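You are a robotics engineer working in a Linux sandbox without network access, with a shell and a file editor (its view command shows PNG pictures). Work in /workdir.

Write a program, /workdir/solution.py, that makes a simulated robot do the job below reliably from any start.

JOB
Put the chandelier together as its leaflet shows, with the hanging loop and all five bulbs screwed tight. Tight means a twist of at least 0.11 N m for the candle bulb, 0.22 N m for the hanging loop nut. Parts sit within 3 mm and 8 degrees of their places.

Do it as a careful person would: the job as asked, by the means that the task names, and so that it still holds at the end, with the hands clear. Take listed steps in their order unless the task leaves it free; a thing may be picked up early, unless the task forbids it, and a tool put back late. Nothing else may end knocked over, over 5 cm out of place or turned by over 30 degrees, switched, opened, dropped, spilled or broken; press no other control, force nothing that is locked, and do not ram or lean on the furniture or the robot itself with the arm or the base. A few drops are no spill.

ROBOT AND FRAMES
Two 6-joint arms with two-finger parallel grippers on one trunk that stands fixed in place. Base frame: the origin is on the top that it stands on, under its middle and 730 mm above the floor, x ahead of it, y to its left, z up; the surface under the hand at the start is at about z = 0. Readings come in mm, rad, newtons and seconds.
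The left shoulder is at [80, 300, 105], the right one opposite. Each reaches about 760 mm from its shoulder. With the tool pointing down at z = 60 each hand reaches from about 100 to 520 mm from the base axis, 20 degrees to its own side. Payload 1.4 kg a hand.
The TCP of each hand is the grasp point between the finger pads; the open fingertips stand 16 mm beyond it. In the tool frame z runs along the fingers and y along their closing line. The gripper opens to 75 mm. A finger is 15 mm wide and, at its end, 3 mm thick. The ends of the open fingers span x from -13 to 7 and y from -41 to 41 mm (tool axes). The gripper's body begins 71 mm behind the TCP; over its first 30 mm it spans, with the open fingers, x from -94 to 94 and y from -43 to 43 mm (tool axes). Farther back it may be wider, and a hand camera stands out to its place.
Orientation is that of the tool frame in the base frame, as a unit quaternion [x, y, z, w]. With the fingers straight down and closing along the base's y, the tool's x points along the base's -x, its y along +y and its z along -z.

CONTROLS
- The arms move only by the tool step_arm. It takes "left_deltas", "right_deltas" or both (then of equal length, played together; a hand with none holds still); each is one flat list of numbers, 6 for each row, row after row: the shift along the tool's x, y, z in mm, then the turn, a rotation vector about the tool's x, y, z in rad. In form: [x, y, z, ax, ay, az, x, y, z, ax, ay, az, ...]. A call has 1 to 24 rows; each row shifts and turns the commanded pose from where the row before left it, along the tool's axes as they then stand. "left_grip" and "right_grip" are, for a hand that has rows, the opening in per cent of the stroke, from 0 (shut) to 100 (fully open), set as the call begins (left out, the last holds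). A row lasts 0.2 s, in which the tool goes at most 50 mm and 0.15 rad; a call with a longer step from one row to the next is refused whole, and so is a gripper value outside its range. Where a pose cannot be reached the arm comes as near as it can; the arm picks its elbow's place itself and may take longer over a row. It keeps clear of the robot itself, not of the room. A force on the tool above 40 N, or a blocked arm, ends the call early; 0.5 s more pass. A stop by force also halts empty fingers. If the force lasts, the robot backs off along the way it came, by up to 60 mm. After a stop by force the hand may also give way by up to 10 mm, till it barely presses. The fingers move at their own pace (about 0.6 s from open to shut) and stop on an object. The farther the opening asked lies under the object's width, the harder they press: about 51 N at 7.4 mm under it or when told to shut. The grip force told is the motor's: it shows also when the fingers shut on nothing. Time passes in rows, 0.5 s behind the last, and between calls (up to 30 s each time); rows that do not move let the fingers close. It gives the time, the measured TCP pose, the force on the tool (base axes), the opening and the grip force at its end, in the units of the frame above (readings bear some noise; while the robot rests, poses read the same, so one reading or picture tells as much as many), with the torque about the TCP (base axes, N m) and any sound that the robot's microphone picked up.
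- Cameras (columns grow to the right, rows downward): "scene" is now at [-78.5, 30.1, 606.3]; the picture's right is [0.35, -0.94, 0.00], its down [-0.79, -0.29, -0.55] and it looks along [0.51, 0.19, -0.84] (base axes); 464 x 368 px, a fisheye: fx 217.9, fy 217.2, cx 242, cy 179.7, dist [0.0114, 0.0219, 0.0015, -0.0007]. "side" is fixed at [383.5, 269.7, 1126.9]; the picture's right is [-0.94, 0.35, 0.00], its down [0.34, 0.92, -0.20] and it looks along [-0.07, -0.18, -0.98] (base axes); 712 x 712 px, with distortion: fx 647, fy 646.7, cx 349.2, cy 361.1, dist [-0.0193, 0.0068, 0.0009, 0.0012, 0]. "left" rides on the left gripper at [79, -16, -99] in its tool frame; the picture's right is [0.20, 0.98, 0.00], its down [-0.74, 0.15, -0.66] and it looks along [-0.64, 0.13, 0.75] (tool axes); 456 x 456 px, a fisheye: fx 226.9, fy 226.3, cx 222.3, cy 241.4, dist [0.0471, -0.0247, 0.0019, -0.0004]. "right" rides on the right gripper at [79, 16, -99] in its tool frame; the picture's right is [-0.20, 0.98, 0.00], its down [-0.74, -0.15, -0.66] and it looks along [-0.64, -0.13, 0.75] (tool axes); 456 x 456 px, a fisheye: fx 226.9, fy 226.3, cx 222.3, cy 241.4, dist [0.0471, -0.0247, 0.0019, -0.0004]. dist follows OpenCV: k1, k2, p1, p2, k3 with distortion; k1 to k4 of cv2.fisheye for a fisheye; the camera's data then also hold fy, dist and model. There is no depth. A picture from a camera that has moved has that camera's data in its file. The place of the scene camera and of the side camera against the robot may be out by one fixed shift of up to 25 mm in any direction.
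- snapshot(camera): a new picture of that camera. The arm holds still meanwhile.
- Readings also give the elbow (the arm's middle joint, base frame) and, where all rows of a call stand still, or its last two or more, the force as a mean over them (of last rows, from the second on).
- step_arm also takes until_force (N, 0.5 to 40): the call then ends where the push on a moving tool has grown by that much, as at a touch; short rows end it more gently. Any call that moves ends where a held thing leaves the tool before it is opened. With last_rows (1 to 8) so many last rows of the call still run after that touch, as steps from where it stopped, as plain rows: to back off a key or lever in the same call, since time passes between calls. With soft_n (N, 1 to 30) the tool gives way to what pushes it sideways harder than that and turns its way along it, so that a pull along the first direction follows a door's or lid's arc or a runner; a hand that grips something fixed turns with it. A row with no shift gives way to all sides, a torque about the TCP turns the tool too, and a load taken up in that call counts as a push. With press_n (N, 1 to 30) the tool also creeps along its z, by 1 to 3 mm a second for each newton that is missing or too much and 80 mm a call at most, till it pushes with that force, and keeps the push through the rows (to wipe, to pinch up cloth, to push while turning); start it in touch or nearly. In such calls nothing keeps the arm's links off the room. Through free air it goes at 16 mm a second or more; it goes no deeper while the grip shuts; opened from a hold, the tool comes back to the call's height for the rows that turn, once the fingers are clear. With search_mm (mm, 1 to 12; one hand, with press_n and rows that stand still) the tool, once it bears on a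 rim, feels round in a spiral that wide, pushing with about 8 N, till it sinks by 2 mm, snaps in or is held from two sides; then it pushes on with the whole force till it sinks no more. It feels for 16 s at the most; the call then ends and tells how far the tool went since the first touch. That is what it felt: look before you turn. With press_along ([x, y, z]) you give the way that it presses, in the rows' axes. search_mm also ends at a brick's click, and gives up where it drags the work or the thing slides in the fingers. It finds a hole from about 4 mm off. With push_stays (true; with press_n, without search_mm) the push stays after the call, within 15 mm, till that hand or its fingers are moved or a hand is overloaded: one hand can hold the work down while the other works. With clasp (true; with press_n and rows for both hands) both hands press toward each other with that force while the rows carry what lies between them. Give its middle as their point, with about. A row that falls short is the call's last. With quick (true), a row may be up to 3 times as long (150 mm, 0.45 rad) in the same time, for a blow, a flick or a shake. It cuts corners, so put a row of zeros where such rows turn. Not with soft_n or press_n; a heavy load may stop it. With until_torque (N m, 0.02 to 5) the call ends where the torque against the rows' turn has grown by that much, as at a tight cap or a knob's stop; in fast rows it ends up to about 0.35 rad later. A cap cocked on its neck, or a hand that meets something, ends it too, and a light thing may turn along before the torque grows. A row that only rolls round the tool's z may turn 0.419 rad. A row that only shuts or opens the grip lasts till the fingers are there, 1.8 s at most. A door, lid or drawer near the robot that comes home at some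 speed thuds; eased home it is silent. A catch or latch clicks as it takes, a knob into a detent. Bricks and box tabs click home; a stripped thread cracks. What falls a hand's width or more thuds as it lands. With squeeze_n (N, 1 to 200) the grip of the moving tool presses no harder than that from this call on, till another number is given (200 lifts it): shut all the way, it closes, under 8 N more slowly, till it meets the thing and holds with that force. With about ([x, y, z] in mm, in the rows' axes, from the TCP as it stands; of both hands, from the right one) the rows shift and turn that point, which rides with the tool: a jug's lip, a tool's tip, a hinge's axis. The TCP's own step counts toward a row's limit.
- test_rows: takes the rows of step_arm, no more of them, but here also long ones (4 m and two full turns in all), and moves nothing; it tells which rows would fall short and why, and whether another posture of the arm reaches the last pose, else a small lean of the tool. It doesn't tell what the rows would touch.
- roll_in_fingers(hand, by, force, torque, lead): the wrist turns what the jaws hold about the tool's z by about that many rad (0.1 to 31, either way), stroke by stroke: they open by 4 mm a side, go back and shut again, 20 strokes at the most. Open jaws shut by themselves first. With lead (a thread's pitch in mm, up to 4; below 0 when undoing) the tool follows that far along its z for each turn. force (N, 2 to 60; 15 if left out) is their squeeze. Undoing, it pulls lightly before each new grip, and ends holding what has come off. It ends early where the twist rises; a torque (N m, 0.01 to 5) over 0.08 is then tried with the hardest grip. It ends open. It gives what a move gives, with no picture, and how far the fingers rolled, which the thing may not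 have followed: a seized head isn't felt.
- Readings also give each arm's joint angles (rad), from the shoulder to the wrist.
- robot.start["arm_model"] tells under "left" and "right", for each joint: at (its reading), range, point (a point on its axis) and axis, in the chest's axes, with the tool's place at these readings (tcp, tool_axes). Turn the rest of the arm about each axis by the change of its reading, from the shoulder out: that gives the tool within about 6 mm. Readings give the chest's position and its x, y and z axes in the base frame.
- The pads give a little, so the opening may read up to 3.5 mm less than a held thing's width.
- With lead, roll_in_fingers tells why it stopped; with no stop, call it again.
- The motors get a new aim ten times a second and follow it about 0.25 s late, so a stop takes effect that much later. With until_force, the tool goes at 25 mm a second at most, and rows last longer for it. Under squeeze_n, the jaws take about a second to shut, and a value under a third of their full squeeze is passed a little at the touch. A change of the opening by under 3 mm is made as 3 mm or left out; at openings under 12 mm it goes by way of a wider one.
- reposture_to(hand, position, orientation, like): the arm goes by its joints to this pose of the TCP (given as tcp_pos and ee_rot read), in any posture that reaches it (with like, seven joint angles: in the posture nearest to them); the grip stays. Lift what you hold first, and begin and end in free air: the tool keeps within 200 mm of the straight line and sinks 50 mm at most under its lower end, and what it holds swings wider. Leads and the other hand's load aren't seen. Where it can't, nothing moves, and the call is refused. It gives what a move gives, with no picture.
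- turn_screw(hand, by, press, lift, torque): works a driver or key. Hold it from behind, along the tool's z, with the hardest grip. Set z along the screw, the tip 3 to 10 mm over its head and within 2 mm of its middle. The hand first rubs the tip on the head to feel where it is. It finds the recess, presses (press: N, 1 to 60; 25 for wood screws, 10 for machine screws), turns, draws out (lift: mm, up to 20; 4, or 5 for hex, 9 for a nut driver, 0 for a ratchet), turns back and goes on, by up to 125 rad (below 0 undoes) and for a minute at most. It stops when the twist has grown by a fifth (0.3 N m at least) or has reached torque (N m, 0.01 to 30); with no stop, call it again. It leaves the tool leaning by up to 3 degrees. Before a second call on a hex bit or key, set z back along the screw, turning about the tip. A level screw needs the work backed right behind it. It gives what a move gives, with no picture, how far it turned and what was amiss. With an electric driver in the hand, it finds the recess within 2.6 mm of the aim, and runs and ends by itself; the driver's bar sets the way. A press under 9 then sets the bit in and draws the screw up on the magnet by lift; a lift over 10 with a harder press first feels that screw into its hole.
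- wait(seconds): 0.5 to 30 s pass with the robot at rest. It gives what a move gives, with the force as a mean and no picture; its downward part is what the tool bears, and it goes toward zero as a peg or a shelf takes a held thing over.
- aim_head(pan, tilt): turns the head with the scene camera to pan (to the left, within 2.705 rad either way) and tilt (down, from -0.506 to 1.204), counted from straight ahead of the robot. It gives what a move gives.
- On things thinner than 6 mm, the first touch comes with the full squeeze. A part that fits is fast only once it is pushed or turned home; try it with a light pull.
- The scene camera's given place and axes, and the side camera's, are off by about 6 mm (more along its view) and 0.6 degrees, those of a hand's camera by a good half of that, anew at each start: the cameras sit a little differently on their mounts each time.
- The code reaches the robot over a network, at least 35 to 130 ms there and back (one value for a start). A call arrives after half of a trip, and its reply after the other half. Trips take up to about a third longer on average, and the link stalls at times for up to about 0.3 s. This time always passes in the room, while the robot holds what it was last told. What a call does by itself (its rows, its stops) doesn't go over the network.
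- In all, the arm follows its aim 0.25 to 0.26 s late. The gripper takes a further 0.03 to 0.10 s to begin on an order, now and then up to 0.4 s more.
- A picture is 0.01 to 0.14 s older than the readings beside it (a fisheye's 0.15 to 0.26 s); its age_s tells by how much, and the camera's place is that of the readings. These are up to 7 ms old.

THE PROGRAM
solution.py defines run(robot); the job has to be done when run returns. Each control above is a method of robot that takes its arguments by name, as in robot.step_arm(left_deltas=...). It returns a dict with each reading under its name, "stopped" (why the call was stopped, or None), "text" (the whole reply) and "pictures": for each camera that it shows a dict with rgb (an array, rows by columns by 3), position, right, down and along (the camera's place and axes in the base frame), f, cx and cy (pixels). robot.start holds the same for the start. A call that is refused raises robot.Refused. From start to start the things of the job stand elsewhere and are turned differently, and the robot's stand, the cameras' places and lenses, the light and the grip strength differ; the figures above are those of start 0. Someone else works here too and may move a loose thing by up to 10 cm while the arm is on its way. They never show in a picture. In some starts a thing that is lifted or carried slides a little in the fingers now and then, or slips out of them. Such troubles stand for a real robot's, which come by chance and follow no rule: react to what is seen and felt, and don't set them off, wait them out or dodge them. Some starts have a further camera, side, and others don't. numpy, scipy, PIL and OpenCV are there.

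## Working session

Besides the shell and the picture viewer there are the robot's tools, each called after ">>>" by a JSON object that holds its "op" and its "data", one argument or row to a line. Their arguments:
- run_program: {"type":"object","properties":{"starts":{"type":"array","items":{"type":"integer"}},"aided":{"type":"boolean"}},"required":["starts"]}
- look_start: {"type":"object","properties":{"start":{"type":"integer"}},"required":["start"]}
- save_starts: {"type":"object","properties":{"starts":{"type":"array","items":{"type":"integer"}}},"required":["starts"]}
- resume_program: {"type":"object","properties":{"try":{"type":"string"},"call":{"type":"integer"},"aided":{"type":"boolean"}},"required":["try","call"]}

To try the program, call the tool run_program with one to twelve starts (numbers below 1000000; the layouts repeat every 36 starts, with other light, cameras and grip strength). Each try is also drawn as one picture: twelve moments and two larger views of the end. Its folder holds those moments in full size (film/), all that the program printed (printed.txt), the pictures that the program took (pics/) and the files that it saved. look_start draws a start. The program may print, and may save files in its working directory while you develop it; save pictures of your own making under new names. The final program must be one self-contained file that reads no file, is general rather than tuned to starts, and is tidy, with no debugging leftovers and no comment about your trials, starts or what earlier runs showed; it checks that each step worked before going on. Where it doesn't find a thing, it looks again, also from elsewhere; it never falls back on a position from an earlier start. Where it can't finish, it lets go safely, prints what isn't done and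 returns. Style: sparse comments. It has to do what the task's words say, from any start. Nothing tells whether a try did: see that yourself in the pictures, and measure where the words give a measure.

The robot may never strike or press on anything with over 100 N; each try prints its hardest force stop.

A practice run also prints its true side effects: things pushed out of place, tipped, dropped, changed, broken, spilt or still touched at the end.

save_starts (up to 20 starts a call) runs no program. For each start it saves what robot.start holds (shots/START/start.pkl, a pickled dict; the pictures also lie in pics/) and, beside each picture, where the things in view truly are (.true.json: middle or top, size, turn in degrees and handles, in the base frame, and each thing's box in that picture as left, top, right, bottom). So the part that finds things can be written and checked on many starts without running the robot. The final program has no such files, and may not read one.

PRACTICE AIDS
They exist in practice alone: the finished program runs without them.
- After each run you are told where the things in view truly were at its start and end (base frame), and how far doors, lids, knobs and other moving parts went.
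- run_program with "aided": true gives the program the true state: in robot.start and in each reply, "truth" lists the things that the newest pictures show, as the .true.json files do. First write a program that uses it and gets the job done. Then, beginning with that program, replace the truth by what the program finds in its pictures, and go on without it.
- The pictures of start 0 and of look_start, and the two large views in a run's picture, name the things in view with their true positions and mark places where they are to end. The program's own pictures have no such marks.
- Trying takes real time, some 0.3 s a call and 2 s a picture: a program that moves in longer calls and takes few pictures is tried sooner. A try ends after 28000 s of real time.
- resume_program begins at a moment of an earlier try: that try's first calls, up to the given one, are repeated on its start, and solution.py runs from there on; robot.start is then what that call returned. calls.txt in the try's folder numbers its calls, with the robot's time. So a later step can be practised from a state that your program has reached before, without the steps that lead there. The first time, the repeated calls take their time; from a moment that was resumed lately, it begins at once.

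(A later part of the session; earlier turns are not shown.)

```bash
cd /workdir && cat src/g_arm.py src/h_plan.py
```

```text
# ---------------------------------------------------------------- moving an arm

BAND = np.array([8.5, 6, 18, 21, 20, 13.5]) / 1000
BAND_PER_LOAD = np.array([0, 2.2, 0, 0, 0, 0]) / 1000
JITTER = np.array([0.9, 2, 2.2, 2, 1.7, 1.8]) / 1000
SUBSETS = np.array(list(itertools.product([0, 1], repeat=6)))
STROKE = 75.0
AMPLE = 30.0


class Stuck(Exception):
    """A step didn't work out."""


def gaps(centres, radii, things, table):
    """For each row of balls, the least room to the things and perhaps the table, up to AMPLE."""
    room = np.minimum(centres[..., 2] - radii + (2 if table else 999), AMPLE)
    low, high = centres.min(1) - radii.max(), centres.max(1) + radii.max()
    for thing in things:
        centre, reach = thing.centre, thing.shape.radius + thing.margin + AMPLE
        rows = np.flatnonzero(norm(np.clip(centre, low, high) - centre, axis=1) < reach)
        i, j = np.nonzero(((centres[rows] - centre) ** 2).sum(-1) < (reach + radii) ** 2)
        if len(i):
            i = rows[i]
            room[i, j] = np.minimum(room[i, j], thing.distance(centres[i, j]) - radii[j] - thing.margin)
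    return room.min(1)


def placed(poses, balls):
    return balls[:, :3] @ np.swapaxes(poses[:, :3, :3], 1, 2) + poses[:, None, :3, 3]


def between(waypoints, step=0.03):
    """Postures close together along straight joint moves."""
    waypoints = np.array(waypoints)
    k, t = spread(abs(np.diff(waypoints, axis=0)).max(1), step)
    return np.vstack([waypoints[k] + t[:, None] * (waypoints[k + 1] - waypoints[k]), waypoints[-1]])


class Arm(ArmModel):
    """An arm that is led by its joints, each of which trails its aim by a dead band."""

    def __init__(self, robot, side):
        super().__init__(side, EYE)
        self.robot, self.reply = robot, robot.start
        self.aim, self.band, self.unsure = self.told_joints(), BAND.copy(), np.zeros(6, bool)
        self.read(robot.start)
        tool = shift(robot.start[side + "_tcp_pos"])
        tool[:3, :3] = Rotation.from_quat(robot.start[side + "_ee_rot"]).as_matrix()
        self.told_mount = inverse(tool) @ View(robot.start["pictures"][side]).told
        self.woods, self.grip, self.squeeze = [], STROKE, 200

    def told_joints(self):
        q = np.array(self.reply[self.side + "_joint angles"])[[0, 1, 3, 4, 5, 6]] - np.r_[0, 0, 1, 1, 1, 0] * np.pi / 2
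        return q * ([-1, 1, 1, 1, 1, 1] if self.side == "left" else [1, 1, 1, 1, -1, -1])

    def read(self, reply):
        self.reply = reply
        self.q, self.opening = self.told_joints(), reply[self.side + "_gripper_width"]
        self.strain = np.clip((self.aim - self.q) / 0.012, -1, 1)

    def snap(self):
        view = View(self.robot.snapshot(camera=self.side)["pictures"][self.side])
        self.q = solve_joints(self.side, view.told @ inverse(self.told_mount))[0]
        view.side, view.state = self.side, (self.q, self.strain, self.opening)
        return view

    def clearance(self, qs, things, opening=None, cargo=(), table=True):
        """The room in each posture. Cargo is points that ride on the tool."""
        qs = np.reshape(qs, (-1, 6))
        hand = hand_balls(self.side, self.opening if opening is None else opening)
        hand = np.vstack([hand, np.insert(np.reshape(cargo, (-1, 3)), 3, 0, axis=1)])
        out = [np.zeros(0)]
        for first in range(0, len(qs), 500):
            poses = self.base @ np.array(link_poses(self.side, qs[first:first + 500]))
            groups = [(poses[6], hand)] + [(poses[k], np.array(b, float)) for k, b in LINK_BALLS.items()]
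            centres = np.concatenate([placed(*g) for g in groups], 1)
            room = gaps(centres, np.concatenate([b[:, 3] for _, b in groups]), things, table)
            own = UPPER_ARM.distance(placed(inverse(poses[1]) @ poses[6], hand[::-3])) - hand[::-3, 3]
            out.append(np.minimum(room, own.min(1) - 15))
        return np.concatenate(out)

    def play(self, aims, **options):
        """Runs rows through these aims. Tells whether they ran to their end."""
        for first in range(0, len(aims), 24):
            poses = forward(self.side, [self.aim, *aims[first:first + 24]])
            rows = [untwist(T) for T in inverse(poses[:-1]) @ poses[1:]]
            try:
                reply = self.robot.step_arm(**{self.side + "_deltas": np.concatenate(rows).tolist()}, **options)
            except self.robot.Refused as refusal:
                raise Stuck(refusal) from None
            self.aim = np.array(aims[first:first + 24][-1])
            self.read(reply)
            if reply["stopped"] or "out of reach" in reply["text"] or abs(self.aim - self.q).max() > 0.15:
                self.aim, self.unsure = self.q.copy(), np.ones(6, bool)
                return False
        return True

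    def move(self, postures, speed=40.0, free=True, **options):
        """Goes through true postures at speed mm a row. In free air it learns the dead bands."""
        aims, last, lag = [self.aim], self.posture, (self.aim - self.q) * (speed < 25)
        for goal in postures:
            way = np.sign(goal - last) * (abs(goal - last) > 1e-6)
            for q, slack in [(last, 0.75)] * (speed < 25) + [(goal, 1)]:
                band = self.band + BAND_PER_LOAD * abs(load(self.side, q))
                lead = np.clip(lag * way, band, band + 0.008) * slack
                aim = np.clip(q - self.deviation(q, way) + way * lead, LOW - 0.025, HIGH + 0.025)
                aims.append(np.where((aim - aims[-1]) * way > 0, aim, aims[-1]) if slack < 1 else
                            np.where(way, aim, aims[-1]))
            far, last = abs(goal - last) > 0.01, goal
            lag = lag * ~far
        fine = np.vstack([self.aim, between(aims, 0.01)])
        poses = forward(self.side, fine)
        shifts = norm(np.diff(poses[:, :3, 3], axis=0), axis=1)
        turns = norm(np.diff(poses[:, :3, :3], axis=0), axis=(1, 2)) / np.sqrt(2)
        time = np.r_[0, np.cumsum(np.maximum(shifts / speed, turns / min(0.135, speed / 100)) + 1e-9)]
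        pace = np.ones(int(np.ceil(time[-1])))
        if len(pace) > 2:
            pace = np.r_[0.3, 0.7, pace[2:], 0.7, 0.3]
        ticks = np.cumsum(pace) / pace.sum() * time[-1]
        rows = np.stack([np.interp(ticks, time, joint) for joint in fine.T], 1)
        done = self.play([*rows, rows[-1]], **options)
        if done and free:
            surplus = (self.aim - self.q - way * band) * abs(way)
            found = surplus * (far & self.unsure)
            surplus = np.clip(np.where(far | (surplus * way > 0.006), surplus - found, 0), -0.02, 0.02)
            self.aim, self.unsure = self.aim - found - 0.5 * surplus, self.unsure & ~far
            self.band = np.clip(self.band + 0.12 * surplus * way, 0.4 * BAND - 0.002, 1.6 * BAND + 0.004)
        return done

    def line(self, goal):
        """Postures that take the tool straight to the goal pose."""
        start = self.tool
        way = offset(start, goal)
        count = int(max(norm(way[:3]) / 15, norm(way[3:]) / 0.1)) + 1
        qs, room = self.joints(np.array([nudged(start, way * (k + 1) / count) for k in range(count)]))
        if room.min() < -0.03:
            raise Stuck("out of reach")
        return qs

    def adjust(self, point, error, tolerance, free=True):
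        """Shifts and turns a point of the tool by error, with as few joints as will do."""
        J = about(self.tool[:3, 3], point) @ jacobian(self.side, self.posture) / np.array(tolerance)[:, None]
        wish = error / tolerance
        A = J * SUBSETS[:, None]
        steps = np.linalg.solve(np.swapaxes(A, 1, 2) @ A + 100 * np.eye(6), (wish @ A)[..., None])[..., 0]
        scatter = JITTER * np.where(steps * self.strain < 0, 2, 1) * SUBSETS
        cost = ((steps @ J.T - wish) ** 2).sum(1) + scatter ** 2 @ (J ** 2).sum(0)
        step = steps[cost.argmin()]
        if step.any():
            self.move([self.posture + step], 12, free)
        return step.any()

    def set_grip(self, opening, squeeze=200):
        self.grip, self.squeeze = opening, squeeze
        self.play([self.aim], squeeze_n=squeeze, **{self.side + "_grip": 100 * opening / STROKE})

    def route(self, goal, things, cargo=(), opening=None):
        """Waypoints to a posture that keep clear of things, or None."""
        start = self.posture
        ends = self.clearance([start, goal], things, opening, cargo)

        def is_clear(waypoints, berth):
            for step in (0.25, 0.025):
                qs = between(waypoints, step)
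                away = np.stack([abs(qs - start).max(1), abs(qs - goal).max(1)], 1)
                if (self.clearance(qs, things, opening, cargo) < np.minimum((ends - 2 + 60 * away).min(1), berth)).any():
                    return False
            return True

        def lifted(q, count):
            T = forward(self.side, q)
            ups = [nudged(T, np.r_[RANDOM.normal(0, 50, 2), RANDOM.uniform(20, 260), RANDOM.normal(0, 0.35, 3)])
                   for _ in range(count)]
            raised = q + RANDOM.normal((0, -0.5, 0.2, 0, 0, 0), 0.3, (count, 6)) * RANDOM.uniform(0.2, 1.2, (count, 1))
            tools = RANDOM.permutation([*ups, *forward(self.side, raised)])
            qs, room = solve_joints(self.side, tools, self.errors[ZERO])
            qs = qs[room > 0.03]
            return list(qs[self.clearance(qs, things, opening, cargo) > 12])

        def length(waypoints):
            return abs(np.diff(waypoints, axis=0) * [1.5, 1.5, 1.2, 1, 0.8, 0.7]).max(1).sum()

        for berth, count in ((20, 40), (12, 100), (6, 240)):
            if is_clear([start, goal], berth):
                return [goal]
            first, last = lifted(start, count), lifted(goal, count)
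            vias = first + last + lifted((start + goal) / 2, count)
            for via in sorted(vias, key=lambda v: length([start, v, goal]))[:count // 2]:
                if is_clear([start, via, goal], berth):
                    return [via, goal]
            first = [v for v in first[:count // 4] if is_clear([start, v], berth)]
            last = [v for v in last[:count // 4] if is_clear([v, goal], berth)]
            for a, b in sorted(itertools.product(first, last), key=lambda p: length([start, *p, goal]))[:count // 2]:
                if is_clear([a, b], berth):
                    return [a, b, goal]
        return None


# ---------------------------------------------------------------- choosing grips

# Per kind: the squeeze, and where the pads may close on it (height, width there, cost).
HOLDS = {"foot": (30, [(7, 54, 0)]), "vase": (20, [(15, 43.8, 0)]), "ball": (15, [(17, 38.4, 0)]),
         "neck": (22, [(6.5, 32, 0)]), "loop": (32, [(RING_HEIGHT, 37.2, 0), (12, 25.8, 0), (6, 25.8, 0.3)]),
         "cup": (10, [(9.5, 52, 0)]), "sleeve": (9, [(12, 25, 0), (28, 25, 0), (44, 25, 0)]),
         "bulb": (18, [(43, 35, 0), (34, 34.4, 0.8), (52, 34, 0.8)])}
PADS = [((-4, 0, 2), 0), ((-1.5, 0, 8), 0.3), ((2, 0, 12.5), 0.9), ((1.5, 0, 15), 3)]
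TILTS = np.radians(np.arange(-120, 121, 7.5))
HEADING_STEP = np.pi / 18
HEADINGS = turn(2, np.arange(36) * HEADING_STEP)
HOVER, WIDE, NARROW = 9.0, 16.0, 8.0

# Per screwed kind: how far above home its thread takes and tightening may begin, and its lead per rad.
# Then the height of the grip for turning; and for tightening the squeeze, how far the hand bears down to
# keep the frame from turning along, and the moment to be read, which includes the joints' friction.
Thread = namedtuple("Thread", "start near lead grip squeeze press tight")
THREADS = {"bulb": Thread(7.6, 1.2, 0.38, 43, 30, 0, 0.38), "loop": Thread(6, 0.7, 0.24, 19, 50, 8, 0.52)}


def hold_at(height, tilt, pad=PADS[0][0]):
    """The tool's pose in a part's frame, with the pads at this height on its axis."""
    return tool_pose((0, 0, height), 0, tilt) @ shift(-np.array(pad))


class Grips:
    """The ways to hold a kind of part, before it is turned about its axis."""

    def __init__(self, kind):
        self.squeeze, places = HOLDS[kind]
        ways = [(hold_at(h, tilt, pad), width, cost + extra)
                for (h, width, cost), (pad, extra), tilt in itertools.product(places, PADS, TILTS)]
        if kind == "loop":
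            ring = shift(0, 0, RING_HEIGHT)
            ways += [(ring @ turn(0, skew) @ inverse(ring) @ hold, width, cost + 0.8)
                     for hold, width, cost in ways if width > 30 and 0 < cost < 1 for skew in (-0.6, -0.3, 0.3, 0.6)]
        ways = [w for w in ways if self.is_clean(kind, *w[:2])]
        self.poses, self.widths, self.costs = map(np.array, zip(*ways))
        self.sides = np.arange(36) % 18 == 0 if kind == "loop" else np.ones(36, bool)

    @staticmethod
    def is_clean(kind, hold, width):
        """Whether the fingers touch the part nowhere else."""
        points = apply(inverse(hold), SKINS[kind])
        return min(t.distance(points).min() for t in hand_things(EYE, width + 5)) > 1


def widened(width, extra):
    return np.minimum(width + extra, STROKE)


GRIPS = {kind: Grips(kind) for kind in SHAPES}


def effort(arm, tools, things, opening, wanted=True):
    """The cost of each tool pose: infinite if out of reach or blocked, nought if there is room to spare."""
    cost = np.full(tools.shape[:-2], np.inf)
    for value in np.unique(opening):
        ok = wanted & (opening == value) & (cost > 0)
        balls = hand_balls(arm.side, value)
        ok[ok] = (tools[ok][:, 2] @ np.insert(balls[:, :3], 3, 1, axis=1).T - balls[:, 3]).min(1) > -1.5
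        qs, room = arm.joints(tools[ok])
        ok[ok] = room > 0.04
        qs, room = qs[room > 0.04], room[room > 0.04]
        gap = arm.clearance(qs, things, value)
        cramped = np.maximum(7 - gap, 0) ** 2 / 8
        strained = np.maximum(0.22 - room, 0) ** 2 * 100 + qs[:, 4:] ** 2 @ [0.15, 0.06]
        strained += np.maximum(-0.6 - qs[:, 2], 0) ** 2 * 25
        cost[ok] = np.where(gap > 0.8, cramped + strained, np.inf)
    return cost


def flips(kind, pose):
    """The poses that look just like this one."""
    middle = shift(SHAPES[kind].centre)
    return [pose] + [pose @ middle @ FLIP @ inverse(middle)] * (kind in ("sleeve", "ball"))


class Seat:
    """Where a part goes: its pose on a base when home, and how far above that it first meets the base."""

    def __init__(self, kind, base, local, depth=0.0):
        self.kind, self.base, self.local, self.depth = kind, base, local, depth
        self.screwed = kind in THREADS and base.kind == "frame"
        self.sides = GRIPS[kind].sides | (local[2, 2] > 0.9)

    def pose(self, height=0.0):
        return shift(0, 0, height) @ self.base.pose @ self.local

    @property
    def mouth(self):
        return self.pose(self.depth)

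    def spin(self, part):
        local = inverse(self.pose()) @ part.pose
        return np.arctan2(local[1, 0], local[0, 0])


def swing_counts(free):
    """For each heading, how many steps the tool can turn clockwise from it."""
    count, run = np.zeros(free.shape, int), free
    for k in range(1, free.shape[-1] // 2 + 4):
        run = run & np.roll(free, k, -1)
        count += run
    return count


def seat_efforts(arm, seat, holds, widths, things, wanted=True):
    """For each hold and heading: the cost of putting the part on, and the height at which to let go."""
    opening = widened(np.max(widths), NARROW)
    turned = HEADINGS @ holds[:, None]
    cost = effort(arm, seat.pose(seat.depth + HOVER) @ turned, things, opening, wanted & seat.sides)
    if seat.screwed:
        start = THREADS[seat.kind].start
        lower = effort(arm, seat.pose(start) @ turned, things, opening, cost < np.inf)
        swing = swing_counts(lower < 4)
        short = np.where(swing > 1, np.maximum(10 - swing, 0) ** 2 / 10 + 6 * (swing < 3), np.inf)
        return np.maximum(cost, lower) + short, np.full(cost.shape, start)
    best, release = np.full(cost.shape, np.inf), np.zeros(cost.shape)
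    for height in np.linspace(max(seat.depth - 12, 0), 0, int(seat.depth / 12) + 1):
        cost = np.maximum(cost, effort(arm, seat.pose(height) @ turned, things, opening, cost < best))
        total = cost + (height / 25) ** 2
        release[total < best] = height
        best = np.minimum(best, total)
    return best, release


def pick_efforts(arm, kind, pose, things, wanted):
    """For each grip and side: the cost of taking the part so, and the opening to come with."""
    grips = GRIPS[kind]
    tools = pose @ HEADINGS @ grips.poses[:, None]
    openings, wanted = [widened(grips.widths[:, None], extra) for extra in (WIDE, NARROW)], wanted[:, None] & grips.sides
    wide = effort(arm, tools, things, openings[0], wanted)
    narrow = effort(arm, tools, things, openings[1], wanted & (wide > 1.5))
    return np.minimum(wide, narrow) + grips.costs[:, None], np.where(wide <= narrow, *openings)


def way_out(arm, tool, things, opening, cargo=(), lengths=(6, 14, 26, 42)):
    """The direction in which the tool best leaves this pose, and the room on that way."""
    back = -tool[:3, 2]
    ways = np.vstack([UP, unit(UP + back), back, *(unit(HEADINGS[::3, :3, 0] + UP * rise) for rise in (1.7, 0.35))])
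    qs, room = arm.joints(shift(ways[:, None] * np.array(lengths)[:, None]) @ tool)
    gap = arm.clearance(qs, things, opening, cargo).reshape(room.shape)
    gap = np.where(room > 0.02, np.minimum(gap, 5), -9).min(1)
    best = (gap - 0.02 * np.arange(len(ways))).argmax()
    return ways[best], gap[best]


class Pick:
    """A way to take up a part that is taken to have this pose, and the seat that it is to go to."""

    def __init__(self, cost, arm, part, pose, hold, width, opening, seat):
        self.cost, self.arm, self.part, self.pose = cost, arm, part, pose
        self.hold, self.width, self.opening, self.seat = hold, width, opening, seat

    def find_ways(self, things):
        """Works out the ways in and out; tells whether there are any."""
        tool, kind = self.pose @ self.hold, self.part.kind
        self.way_in, room_in = way_out(self.arm, tool, things, self.opening)
        others = [t for t in things if t is not self.part]
        self.way_up, room_up = way_out(self.arm, tool, others, self.width, apply(inverse(self.hold), SKINS[kind]))
        return room_in > 0.3 and room_up > -1


def cheapest(picks):
    return min(filter(None, picks), key=lambda p: p.cost, default=None)


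def best_pick(arm, part, seat, things, onward):
    """The cheapest pick, given the onward cost of each grip; None if there is none."""
    grips, options = GRIPS[part.kind], []
    for pose in flips(part.kind, part.pose):
        cost, opening = pick_efforts(arm, part.kind, pose, things, onward < np.inf)
        cost += onward[:, None]
        for g, side in zip(*np.unravel_index(np.argsort(cost, None)[:12], cost.shape)):
            if cost[g, side] < np.inf:
                hold = HEADINGS[side] @ grips.poses[g]
                options.append(Pick(cost[g, side], arm, part, pose, hold, grips.widths[g], opening[g, side], seat))
    return next((p for p in sorted(options, key=lambda p: p.cost) if p.find_ways(things)), None)


def vantage(arm, target, across, things, ranges=(170, 230, 300), rises=(0.15, 0.5)):
    """A tool pose from which the camera sees the target well, looking along the level direction across."""
    bearing, far, rise, aside, tilt = np.array(list(itertools.product(
        np.arange(24) * np.pi / 12, ranges, rises, (-0.6, 0, 0.6), (0.25, 0.55, 0.85)))).T
    eyes = target + far[:, None] * unit(np.stack([-np.cos(bearing), -np.sin(bearing), rise], 1))
    tools = tool_pose(eyes, bearing + aside, tilt) @ shift(-arm.mount[:3, 3])
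    tools = np.concatenate([arm.tool[None], tools])
    qs, room = arm.joints(tools)
    cameras = tools @ arm.mount
    sight = target - cameras[:, :3, 3]
    cost = norm(sight, axis=1) / (abs(unit(sight[:, :2]) @ across[:2]) + 0.01) + 25 * abs(qs - arm.posture).max(1)
    cost[0] *= 0.8
    ok = np.flatnonzero((room > 0.06) & (angle_between(sight, cameras[:, :3, 2]) < 0.8))
    ok = ok[arm.clearance(qs[ok], things, STROKE) > 18]
    probes = target + np.outer([-22, -8, 6, 20], UP) + np.outer([10, -10, 10, -10], np.cross(UP, across))
    best = (np.inf, None)
    for k in ok[np.argsort(cost[ok])]:
        if cost[k] > best[0]:
            break
        eye = cameras[k, :3, 3]
        near = probes + 32 * unit(eye - probes)
        hidden = np.any([t.hides(near, eye, -2) for t in things + hand_things(tools[k], STROKE)], 0)
        best = min(best, (cost[k] * (1 + 2 * hidden.mean()), k), key=lambda b: b[0])
    return None if best[1] is None else tools[best[1]]
```

```bash
cd /workdir && cat src/i_bench.py src/k_plan.py src/m_run.py
```

```text
# ---------------------------------------------------------------- looking round

# Survey poses: reach from the shoulder, bearing toward the middle, height, tilt, roll and turn of the lean.
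HIGH_VIEWS = [(230, 45, 290, 42, 0, 0), (330, 15, 300, 50, 0, 30), (330, 15, 300, 50, 75, 0), (330, 50, 310, 50, -50, -25)]
LOW_VIEWS = [(200, 60, 175, 12, 0, 0), (200, 20, 170, 5, 0, 0), (200, -20, 170, 5, 0, 0), (200, -55, 170, 5, 0, 0),
             (350, -20, 180, 18, 0, 0), (350, 10, 200, 25, 0, 0), (400, -10, 200, 30, 86, 0), (280, 10, 200, 20, -86, 0)]
FAR_VIEWS = [(430, 5, 220, 35, 0, 0), (430, -30, 200, 30, 0, 0), (420, 35, 320, 55, 0, 0)]
PARKED = [(220, -15, 280, 42, 0, 0), (220, -70, 280, 42, 0, 0)]


def survey_pose(side, reach, bearing, height, tilt, roll, lean):
    bearing, roll, lean = -SIDES[side] * np.radians([bearing, roll, lean])
    point = shoulder(side) * [1, 1, 0] + [reach * np.cos(bearing), reach * np.sin(bearing), height]
    return tool_pose(point, bearing + lean, np.radians(tilt), roll)


class Bench:
    """What the robot knows of the work top, and how it looks and gets about there."""

    def __init__(self, robot):
        self.arms = {side: Arm(robot, side) for side in SIDES}
        self.est = Estimate(self.arms)
        self.frame, self.board = self.est.frame, self.est.board
        self.loose, self.guesses, self.furniture, self.stand = [], [], [], None
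        for side in SIDES:
            view = View(robot.start["pictures"][side])
            self.tint(self.arms[side], view)
            self.est.find_mount(side, view)
        self.robot_things = [Thing(MAST, EYE, margin=8)] + [
            Thing(STAND, shift(shoulder(side) * [1, 1, 0]), margin=3) for side in SIDES]

    def other(self, arm):
        return self.arms["left" if arm.side == "right" else "right"]

    def things(self, arm=None, without=None):
        """All that an arm has to keep clear of."""
        out = self.robot_things + self.furniture + self.loose + self.guesses + list(self.est.mounted)
        if self.board in self.est.landmarks:
            out += [self.frame, *self.est.jig, *(Thing(shape, self.board.pose) for shape in NEIGHBOUR)]
        elif self.est.landmarks:
            out += [self.frame, *(Thing(shape, shift(self.frame.pose[:3, 3] - (25, 40, 0))) for shape in NEIGHBOUR)]
        if arm:
            out += self.other(arm).body(margin=22)
        return [t for t in out if t is not without]

    def allow_touch(self, depth):
        """Lets the fingers graze the board and the loose parts."""
        for thing in (*self.loose, *self.est.jig):
            thing.margin = {"slab": -1.5 - depth, "peg": -depth / 4}.get(thing.kind, -depth)

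    def cargo(self, arm):
        part = self.est.part
        return apply(inverse(arm.tool) @ part.pose, SKINS[part.kind][::2]) if self.est.holder == arm.side else ()

    def go(self, arm, tool, opening=None):
        """Takes the tool to a pose round all that is in the way."""
        goal, room = arm.joints(tool)
        if room < 0:
            raise Stuck("out of reach")
        self.make_room(arm, goal)
        route = arm.route(goal, self.things(arm), self.cargo(arm), opening)
        if route is None and self.park(self.other(arm), goal):
            route = arm.route(goal, self.things(arm), self.cargo(arm), opening)
        if route is None:
            raise Stuck("no free way")
        options = {} if opening is None else {arm.side + "_grip": 100 * opening / STROKE}
        if not arm.move(route, 30 if self.est.holder == arm.side else 42, **options):
            raise Stuck(arm.reply["stopped"] or "the arm fell short")
        self.est.set()

    def make_room(self, arm, postures, margin=25):
        if arm.clearance(postures, self.other(arm).body(), table=False).min() < margin:
            self.park(self.other(arm), postures)

    @staticmethod
    def parking(arm, spot=PARKED[0]):
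        return arm.joints(survey_pose(arm.side, *spot))[0]

    def park(self, arm, coming=()):
        """Takes an arm away from the other one and from the postures that this is coming to. Tells whether it moved."""
        other, goal = self.other(arm), self.parking(arm)
        if other.clearance(np.append(other.posture, coming), arm.body(goal), table=False).min() < AMPLE:
            goal = self.parking(arm, PARKED[1])
        route = abs(goal - arm.posture).max() > 0.15 and arm.route(goal, self.things(arm), self.cargo(arm))
        return bool(route) and arm.move(route)

    def snap(self, arm):
        view = arm.snap()
        view.other_arm = self.other(arm).body()
        self.est.travel(arm.side)
        self.est.pose_view(view)
        self.tint(arm, view)
        return view

    @staticmethod
    def tint(arm, view):
        """Gives a view its camera's colour of the work top."""
        if len(arm.woods) < 12 and (wood := view.wood_colour()) is not None:
            arm.woods.append(wood)
        view.wood = np.median(arm.woods, 0) if arm.woods else USUAL_WOOD

    def track(self, view):
        """Takes in a picture. Tells whether it shows the followed part where it was thought to be."""
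        est, others = self.est, self.loose + self.furniture

        def lacks(fit, shape, least, points):
            share, count = fit.support(shape)
            return share < least and count > points

        fit = est.trial(view, others)
        if lacks(fit, FRAME, 0.42, 100) or lacks(fit, BOARD, 0.2, 150):
            before = est.x.copy(), est.cov.copy()
            for remedy in range(3):
                est.doubt_arm(view.side, 5 * (remedy == 0))
                est.doubt(self.frame, 10 * (remedy == 1))
                if remedy == 2:
                    self.seek_frame(view)
                again = est.trial(view, others)
                note("retry", remedy, fit.support(FRAME), again.support(FRAME), fit.support(BOARD), again.support(BOARD))
                if again.support(FRAME)[0] > 0.45 or again.support()[0] > fit.support()[0] + 0.15:
                    fit = again
                    break
            else:
                est.cov = before[1]
                est.set(before[0])
                est.pose_view(view)
                return False
        if est.part and est.holder not in SIDES and lacks(fit, est.part.shape, 0.36 if est.part.kind == "loop" else 0.3, 25):
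            before = est.cov.copy()
            est.doubt_part(*(((0.2, 0.2, 2), (0.01, 0.01, 0.35)) if est.holder == "frame" else (5, 0.25)))
            again = est.trial(view, others)
            note("retry part", fit.support(est.part.shape), again.support(est.part.shape))
            (share, count), (better, left) = fit.support(est.part.shape), again.support(est.part.shape)
            if better > max(share + 0.13, 0.36) and left > 0.6 * count:
                fit = again
            else:
                est.cov = before
        est.accept(view, fit)
        record(self, view, fit)
        view.share = fit.support(est.part.shape)[0] if est.part else 0
        return view.share > 0.27 or view.share > 0.17 and coloured(est.part, [view], [*others, *est.jig]) > 0.55

    def look(self, arm):
        return self.track(self.snap(arm))

    def seek_frame(self, view):
        plan = Plan([view], np.array([18.0, 45, 75, 110, 140]))
        spots = plan_points(0)
        allowed = (spots[..., 0] > 170) & (spots[..., 0] < 620) & (abs(spots[..., 1]) < 380)
        place = plan.best_place(FRAME, [BRONZE, BLACK], BOARD_TOP, np.arange(18) * np.pi / 45, allowed, (8, 20))
        if self.frame in self.est.landmarks:
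            known = self.est.x[Estimate.PLACES["frame"]][2]
            place[2] = known + wrap((place[2] - known) * 5) / 5
        self.est.put(self.frame, place, 20)
        self.stand = None

    def survey_views(self, poses, scatter=0.0):
        for arm in self.arms.values():
            for pose in poses:
                tool = survey_pose(arm.side, *(pose + scatter * RANDOM.normal(0, (25, 8, 4, 2, 8, 8))))
                q, room = arm.joints(tool)
                if room > 0.01 and arm.clearance(q, self.things(arm), STROKE)[0] > 20:
                    with suppress(Stuck):
                        self.go(arm, tool, STROKE)
                        yield self.snap(arm)
            self.park(arm)

    def recall(self, views):
        """Goes through earlier pictures again."""
        now = {side: (arm.q, arm.strain, arm.opening) for side, arm in self.arms.items()}
        for view in views:
            arm = self.arms[view.side]
            arm.q, arm.strain, arm.opening = view.state
            view.wood = np.median(arm.woods, 0)
            self.est.travel(view.side)
            self.track(view)
        for side, arm in self.arms.items():
            arm.q, arm.strain, arm.opening = now[side]
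            self.est.travel(side)

    def survey(self):
        """Calibrates the arms on the frame and the board, and finds the parts."""
        for arm in self.arms.values():
            raised = arm.joints(shift(0, 0, 25) @ arm.tool)[0]
            arm.move([raised, self.parking(arm)])
        views = []
        for view in itertools.chain(self.survey_views(HIGH_VIEWS), self.survey_views(LOW_VIEWS)):
            if not views:
                self.seek_frame(view)
            self.track(view)
            views.append(view)
        self.furniture = [find_leaflet(views, [self.frame])]
        self.furniture[0].margin = 10
        plan = Plan(views, np.array([24.0]), [self.frame])
        near = norm(plan_points(0) - self.frame.pose[:3, 3], axis=-1) < 200
        self.est.put(self.board, plan.best_place(BOARD, [PINE], BOARD_TOP, np.linspace(-0.3, 0.3, 31), near), 4)
        self.recall(views)
        self.find_loose(views, False)
        if self.missing():
            self.take_stock(False)

    def missing(self):
        return COUNTS - Counter(part.kind for part in (*self.loose, *self.est.mounted))

    def close_ups(self, target):
        """Two pictures of a spot from different sides."""
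        self.est.follow(None)
        arm, views = self.arms["left" if target[1] > 0 else "right"], []
        self.park(self.other(arm))
        for side in (-0.8, 0.8):
            across = apply(turn(2, side), unit((target - shoulder(arm.side)) * [1, 1, 0]))
            tool = vantage(arm, target + 10 * UP, across, self.things(arm), (120, 160, 220), (0.7, 1.2, 2))
            if tool is not None:
                self.go(arm, tool, STROKE)
                views.append(self.snap(arm))
                self.track(views[-1])
        return views

    def take_stock(self, tumbled):
        """Looks over the work top anew for the parts that aren't on the frame."""
        self.est.follow(None)
        views = list(self.survey_views(LOW_VIEWS + FAR_VIEWS, 1.0))
        self.recall(views)
        self.find_loose(views, tumbled)

    def find_loose(self, views, tumbled):
        """Keeps the loose parts that still show in these views, and searches for the others."""
        known = [self.frame, *self.furniture, *self.est.mounted]
        for part in list(self.loose):
            others = [*known, *self.est.jig, *(p for p in self.loose if p is not part)]
            score, found = best_fit(part.kind, [part.pose], nearest_views(views, part.centre, others, 4), others)
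            part.pose = found.pose
            if score < 0.33:
                self.loose.remove(part)
        sure, self.guesses = find_parts(views, self.board, self.missing(), known + self.loose, tumbled, SURE)
        self.loose += sure
        for guess in self.guesses[:8]:
            if self.missing()[guess.kind] and is_apart(guess, self.loose):
                with suppress(Stuck):
                    views = views + self.close_ups(guess.centre)
                self.loose += find_parts(views, self.board, self.missing(), known + self.loose, tumbled, SURE)[0]
        self.guesses = []
        if self.missing():
            self.loose += find_parts(views, self.board, self.missing(), known + self.loose, tumbled, LIKELY)[0]


# ---------------------------------------------------------------- what to take next

EASY, DETOUR = 4.5, 2.5


class Planner:
    """Works out the next pick toward filling a seat."""

    def __init__(self, bench):
        self.bench, self.arms, self.things = bench, list(bench.arms.values()), bench.things()

    def without(self, part):
        return [t for t in self.things if t is not part]

    def rests(self, part, shun=None):
        """Free places to put a part down, in each way that it can rest."""
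        board, things = self.bench.board, self.without(part)
        spots = np.mgrid[180:561:20, -500:501:20, :1].reshape(3, -1).T.astype(float)
        high = on_board(board, spots, -45)
        spots[high, 2] = BOARD_TOP
        spots = spots[high | ~on_board(board, spots, 55) & on_board(board, spots, (200, 0))]
        others = [t for t in things + [shun] * bool(shun) if t.kind != "slab"]
        room = np.min([t.distance(spots + h * UP) for t in others for h in (10, 60)], 0)
        room = np.minimum(room, 110) - 0.02 * norm(spots - part.centre, axis=1)
        out = []
        for _ in range(8):
            spot = spots[room.argmax()]
            if room.max() < 50:
                break
            room[norm(spots - spot, axis=1) < 110] = 0
            for T, headings in attitudes(part.kind, False):
                count = 12 if T[2, 2] < 0.5 else min(len(headings), 4)
                out += [Seat(part.kind, board, inverse(board.pose) @ shift(spot) @ R @ T)
                        for R in turn(2, np.arange(count) * (np.pi / 6 if count > 4 else np.pi / 4))]
        if part.kind == "bulb":
            holders = [Seat("bulb", board, shift(x, y, HOLDER_TOP - 11), 11) for x, y in PEGS[0][1]]
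            out += [seat for seat in holders if all(t.distance(seat.pose(25)[:3, 3]) > 25 for t in self.bench.loose)]
        return out

    def taking(self, arm, kind, pose, things, onward):
        """The cost of each grip on a part at this pose, with what follows."""
        costs = [pick_efforts(arm, kind, T, things, onward < np.inf)[0].min(1) for T in flips(kind, pose)]
        return np.min(costs, 0) + onward

    def first_grips(self, part, things):
        return {arm: self.taking(arm, part.kind, part.pose, things, 0 * GRIPS[part.kind].costs) for arm in self.arms}

    def relay(self, part, onwards=None, shun=None):
        """The best way to put a part down elsewhere, given what each grip will cost from there."""
        kind, things, grips = part.kind, self.without(part), GRIPS[part.kind]
        first, options = self.first_grips(part, self.things), []
        for rest in self.rests(part, shun) if min(map(min, first.values())) < np.inf else []:
            lying = things + [Thing(part.shape, rest.pose())]
            later = min(self.taking(arm, kind, rest.pose(), lying, onward).min()
                        for arm, onward in onwards.items()) if onwards else 0
            for arm, cost in first.items():
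                if later + cost.min() < min((o[0] for o in options), default=np.inf) + 1:
                    placing = seat_efforts(arm, rest, grips.poses, grips.widths, things, cost[:, None] < np.inf)[0]
                    placing = placing.min(1) + later + 0.5 * (rest.local[2, 2] < 0.5)
                    options.append(((cost + placing).min(), arm, rest, placing))
        for cost, arm, rest, placing in sorted(options, key=lambda o: o[0])[:6]:
            if cost < np.inf and (pick := best_pick(arm, part, rest, self.things, placing)):
                pick.cost += DETOUR
                return pick
        return None

    def blocker(self, part):
        """The neighbour that is most in the way of gripping a part, if any is."""
        def cost_without(gone):
            return min(30, *map(min, self.first_grips(part, [t for t in self.things if t not in gone]).values()))

        gaps = {t: t.distance(apply(part.pose, SKINS[part.kind])).min() for t in self.bench.loose if t is not part}
        near = sorted((t for t in gaps if gaps[t] < 80), key=gaps.get)
        return min(near, key=lambda t: cost_without([t])) if cost_without(near) < cost_without([]) - 3 else None

    def choose(self, seat, detours, scatter):
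        """A pick for this seat; or, if that isn't easy, one that makes it easier. None if there is none."""
        parts, grips = [p for p in self.bench.loose if p.kind == seat.kind], GRIPS[seat.kind]
        onwards = {arm: seat_efforts(arm, seat, grips.poses, grips.widths, self.things)[0].min(1)
                   + RANDOM.uniform(0, scatter, len(grips.poses)) for arm in self.arms}
        easy = min(map(min, onwards.values())) + EASY
        if easy == np.inf:
            return None
        best = cheapest(best_pick(arm, part, seat, self.things, onwards[arm]) for arm in self.arms for part in parts)
        if best and (best.cost < easy or not detours):
            return best
        for part in sorted(parts, key=lambda p: min(map(min, self.first_grips(p, self.things).values()))):
            best = cheapest([best, self.relay(part, onwards)])
            if best and best.cost < easy + DETOUR:
                return best
        for part in [best.part] if best else parts:
            if (other := self.blocker(part)) and (pick := self.relay(other, shun=part)):
                return pick if not best or pick.cost + 2 < best.cost else best
        return best


def run(robot):
    job = Job(robot)
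    job.survey()
    seats = job.seats()
    while seats and job.fill(seats[0]):
        seats.pop(0)
    job.leave()
    if seats:
        print("Not done:", ", ".join(f"{count} x {kind}" for kind, count in Counter(s.kind for s in seats).items()))
    else:
        print("The chandelier is put together.")
```

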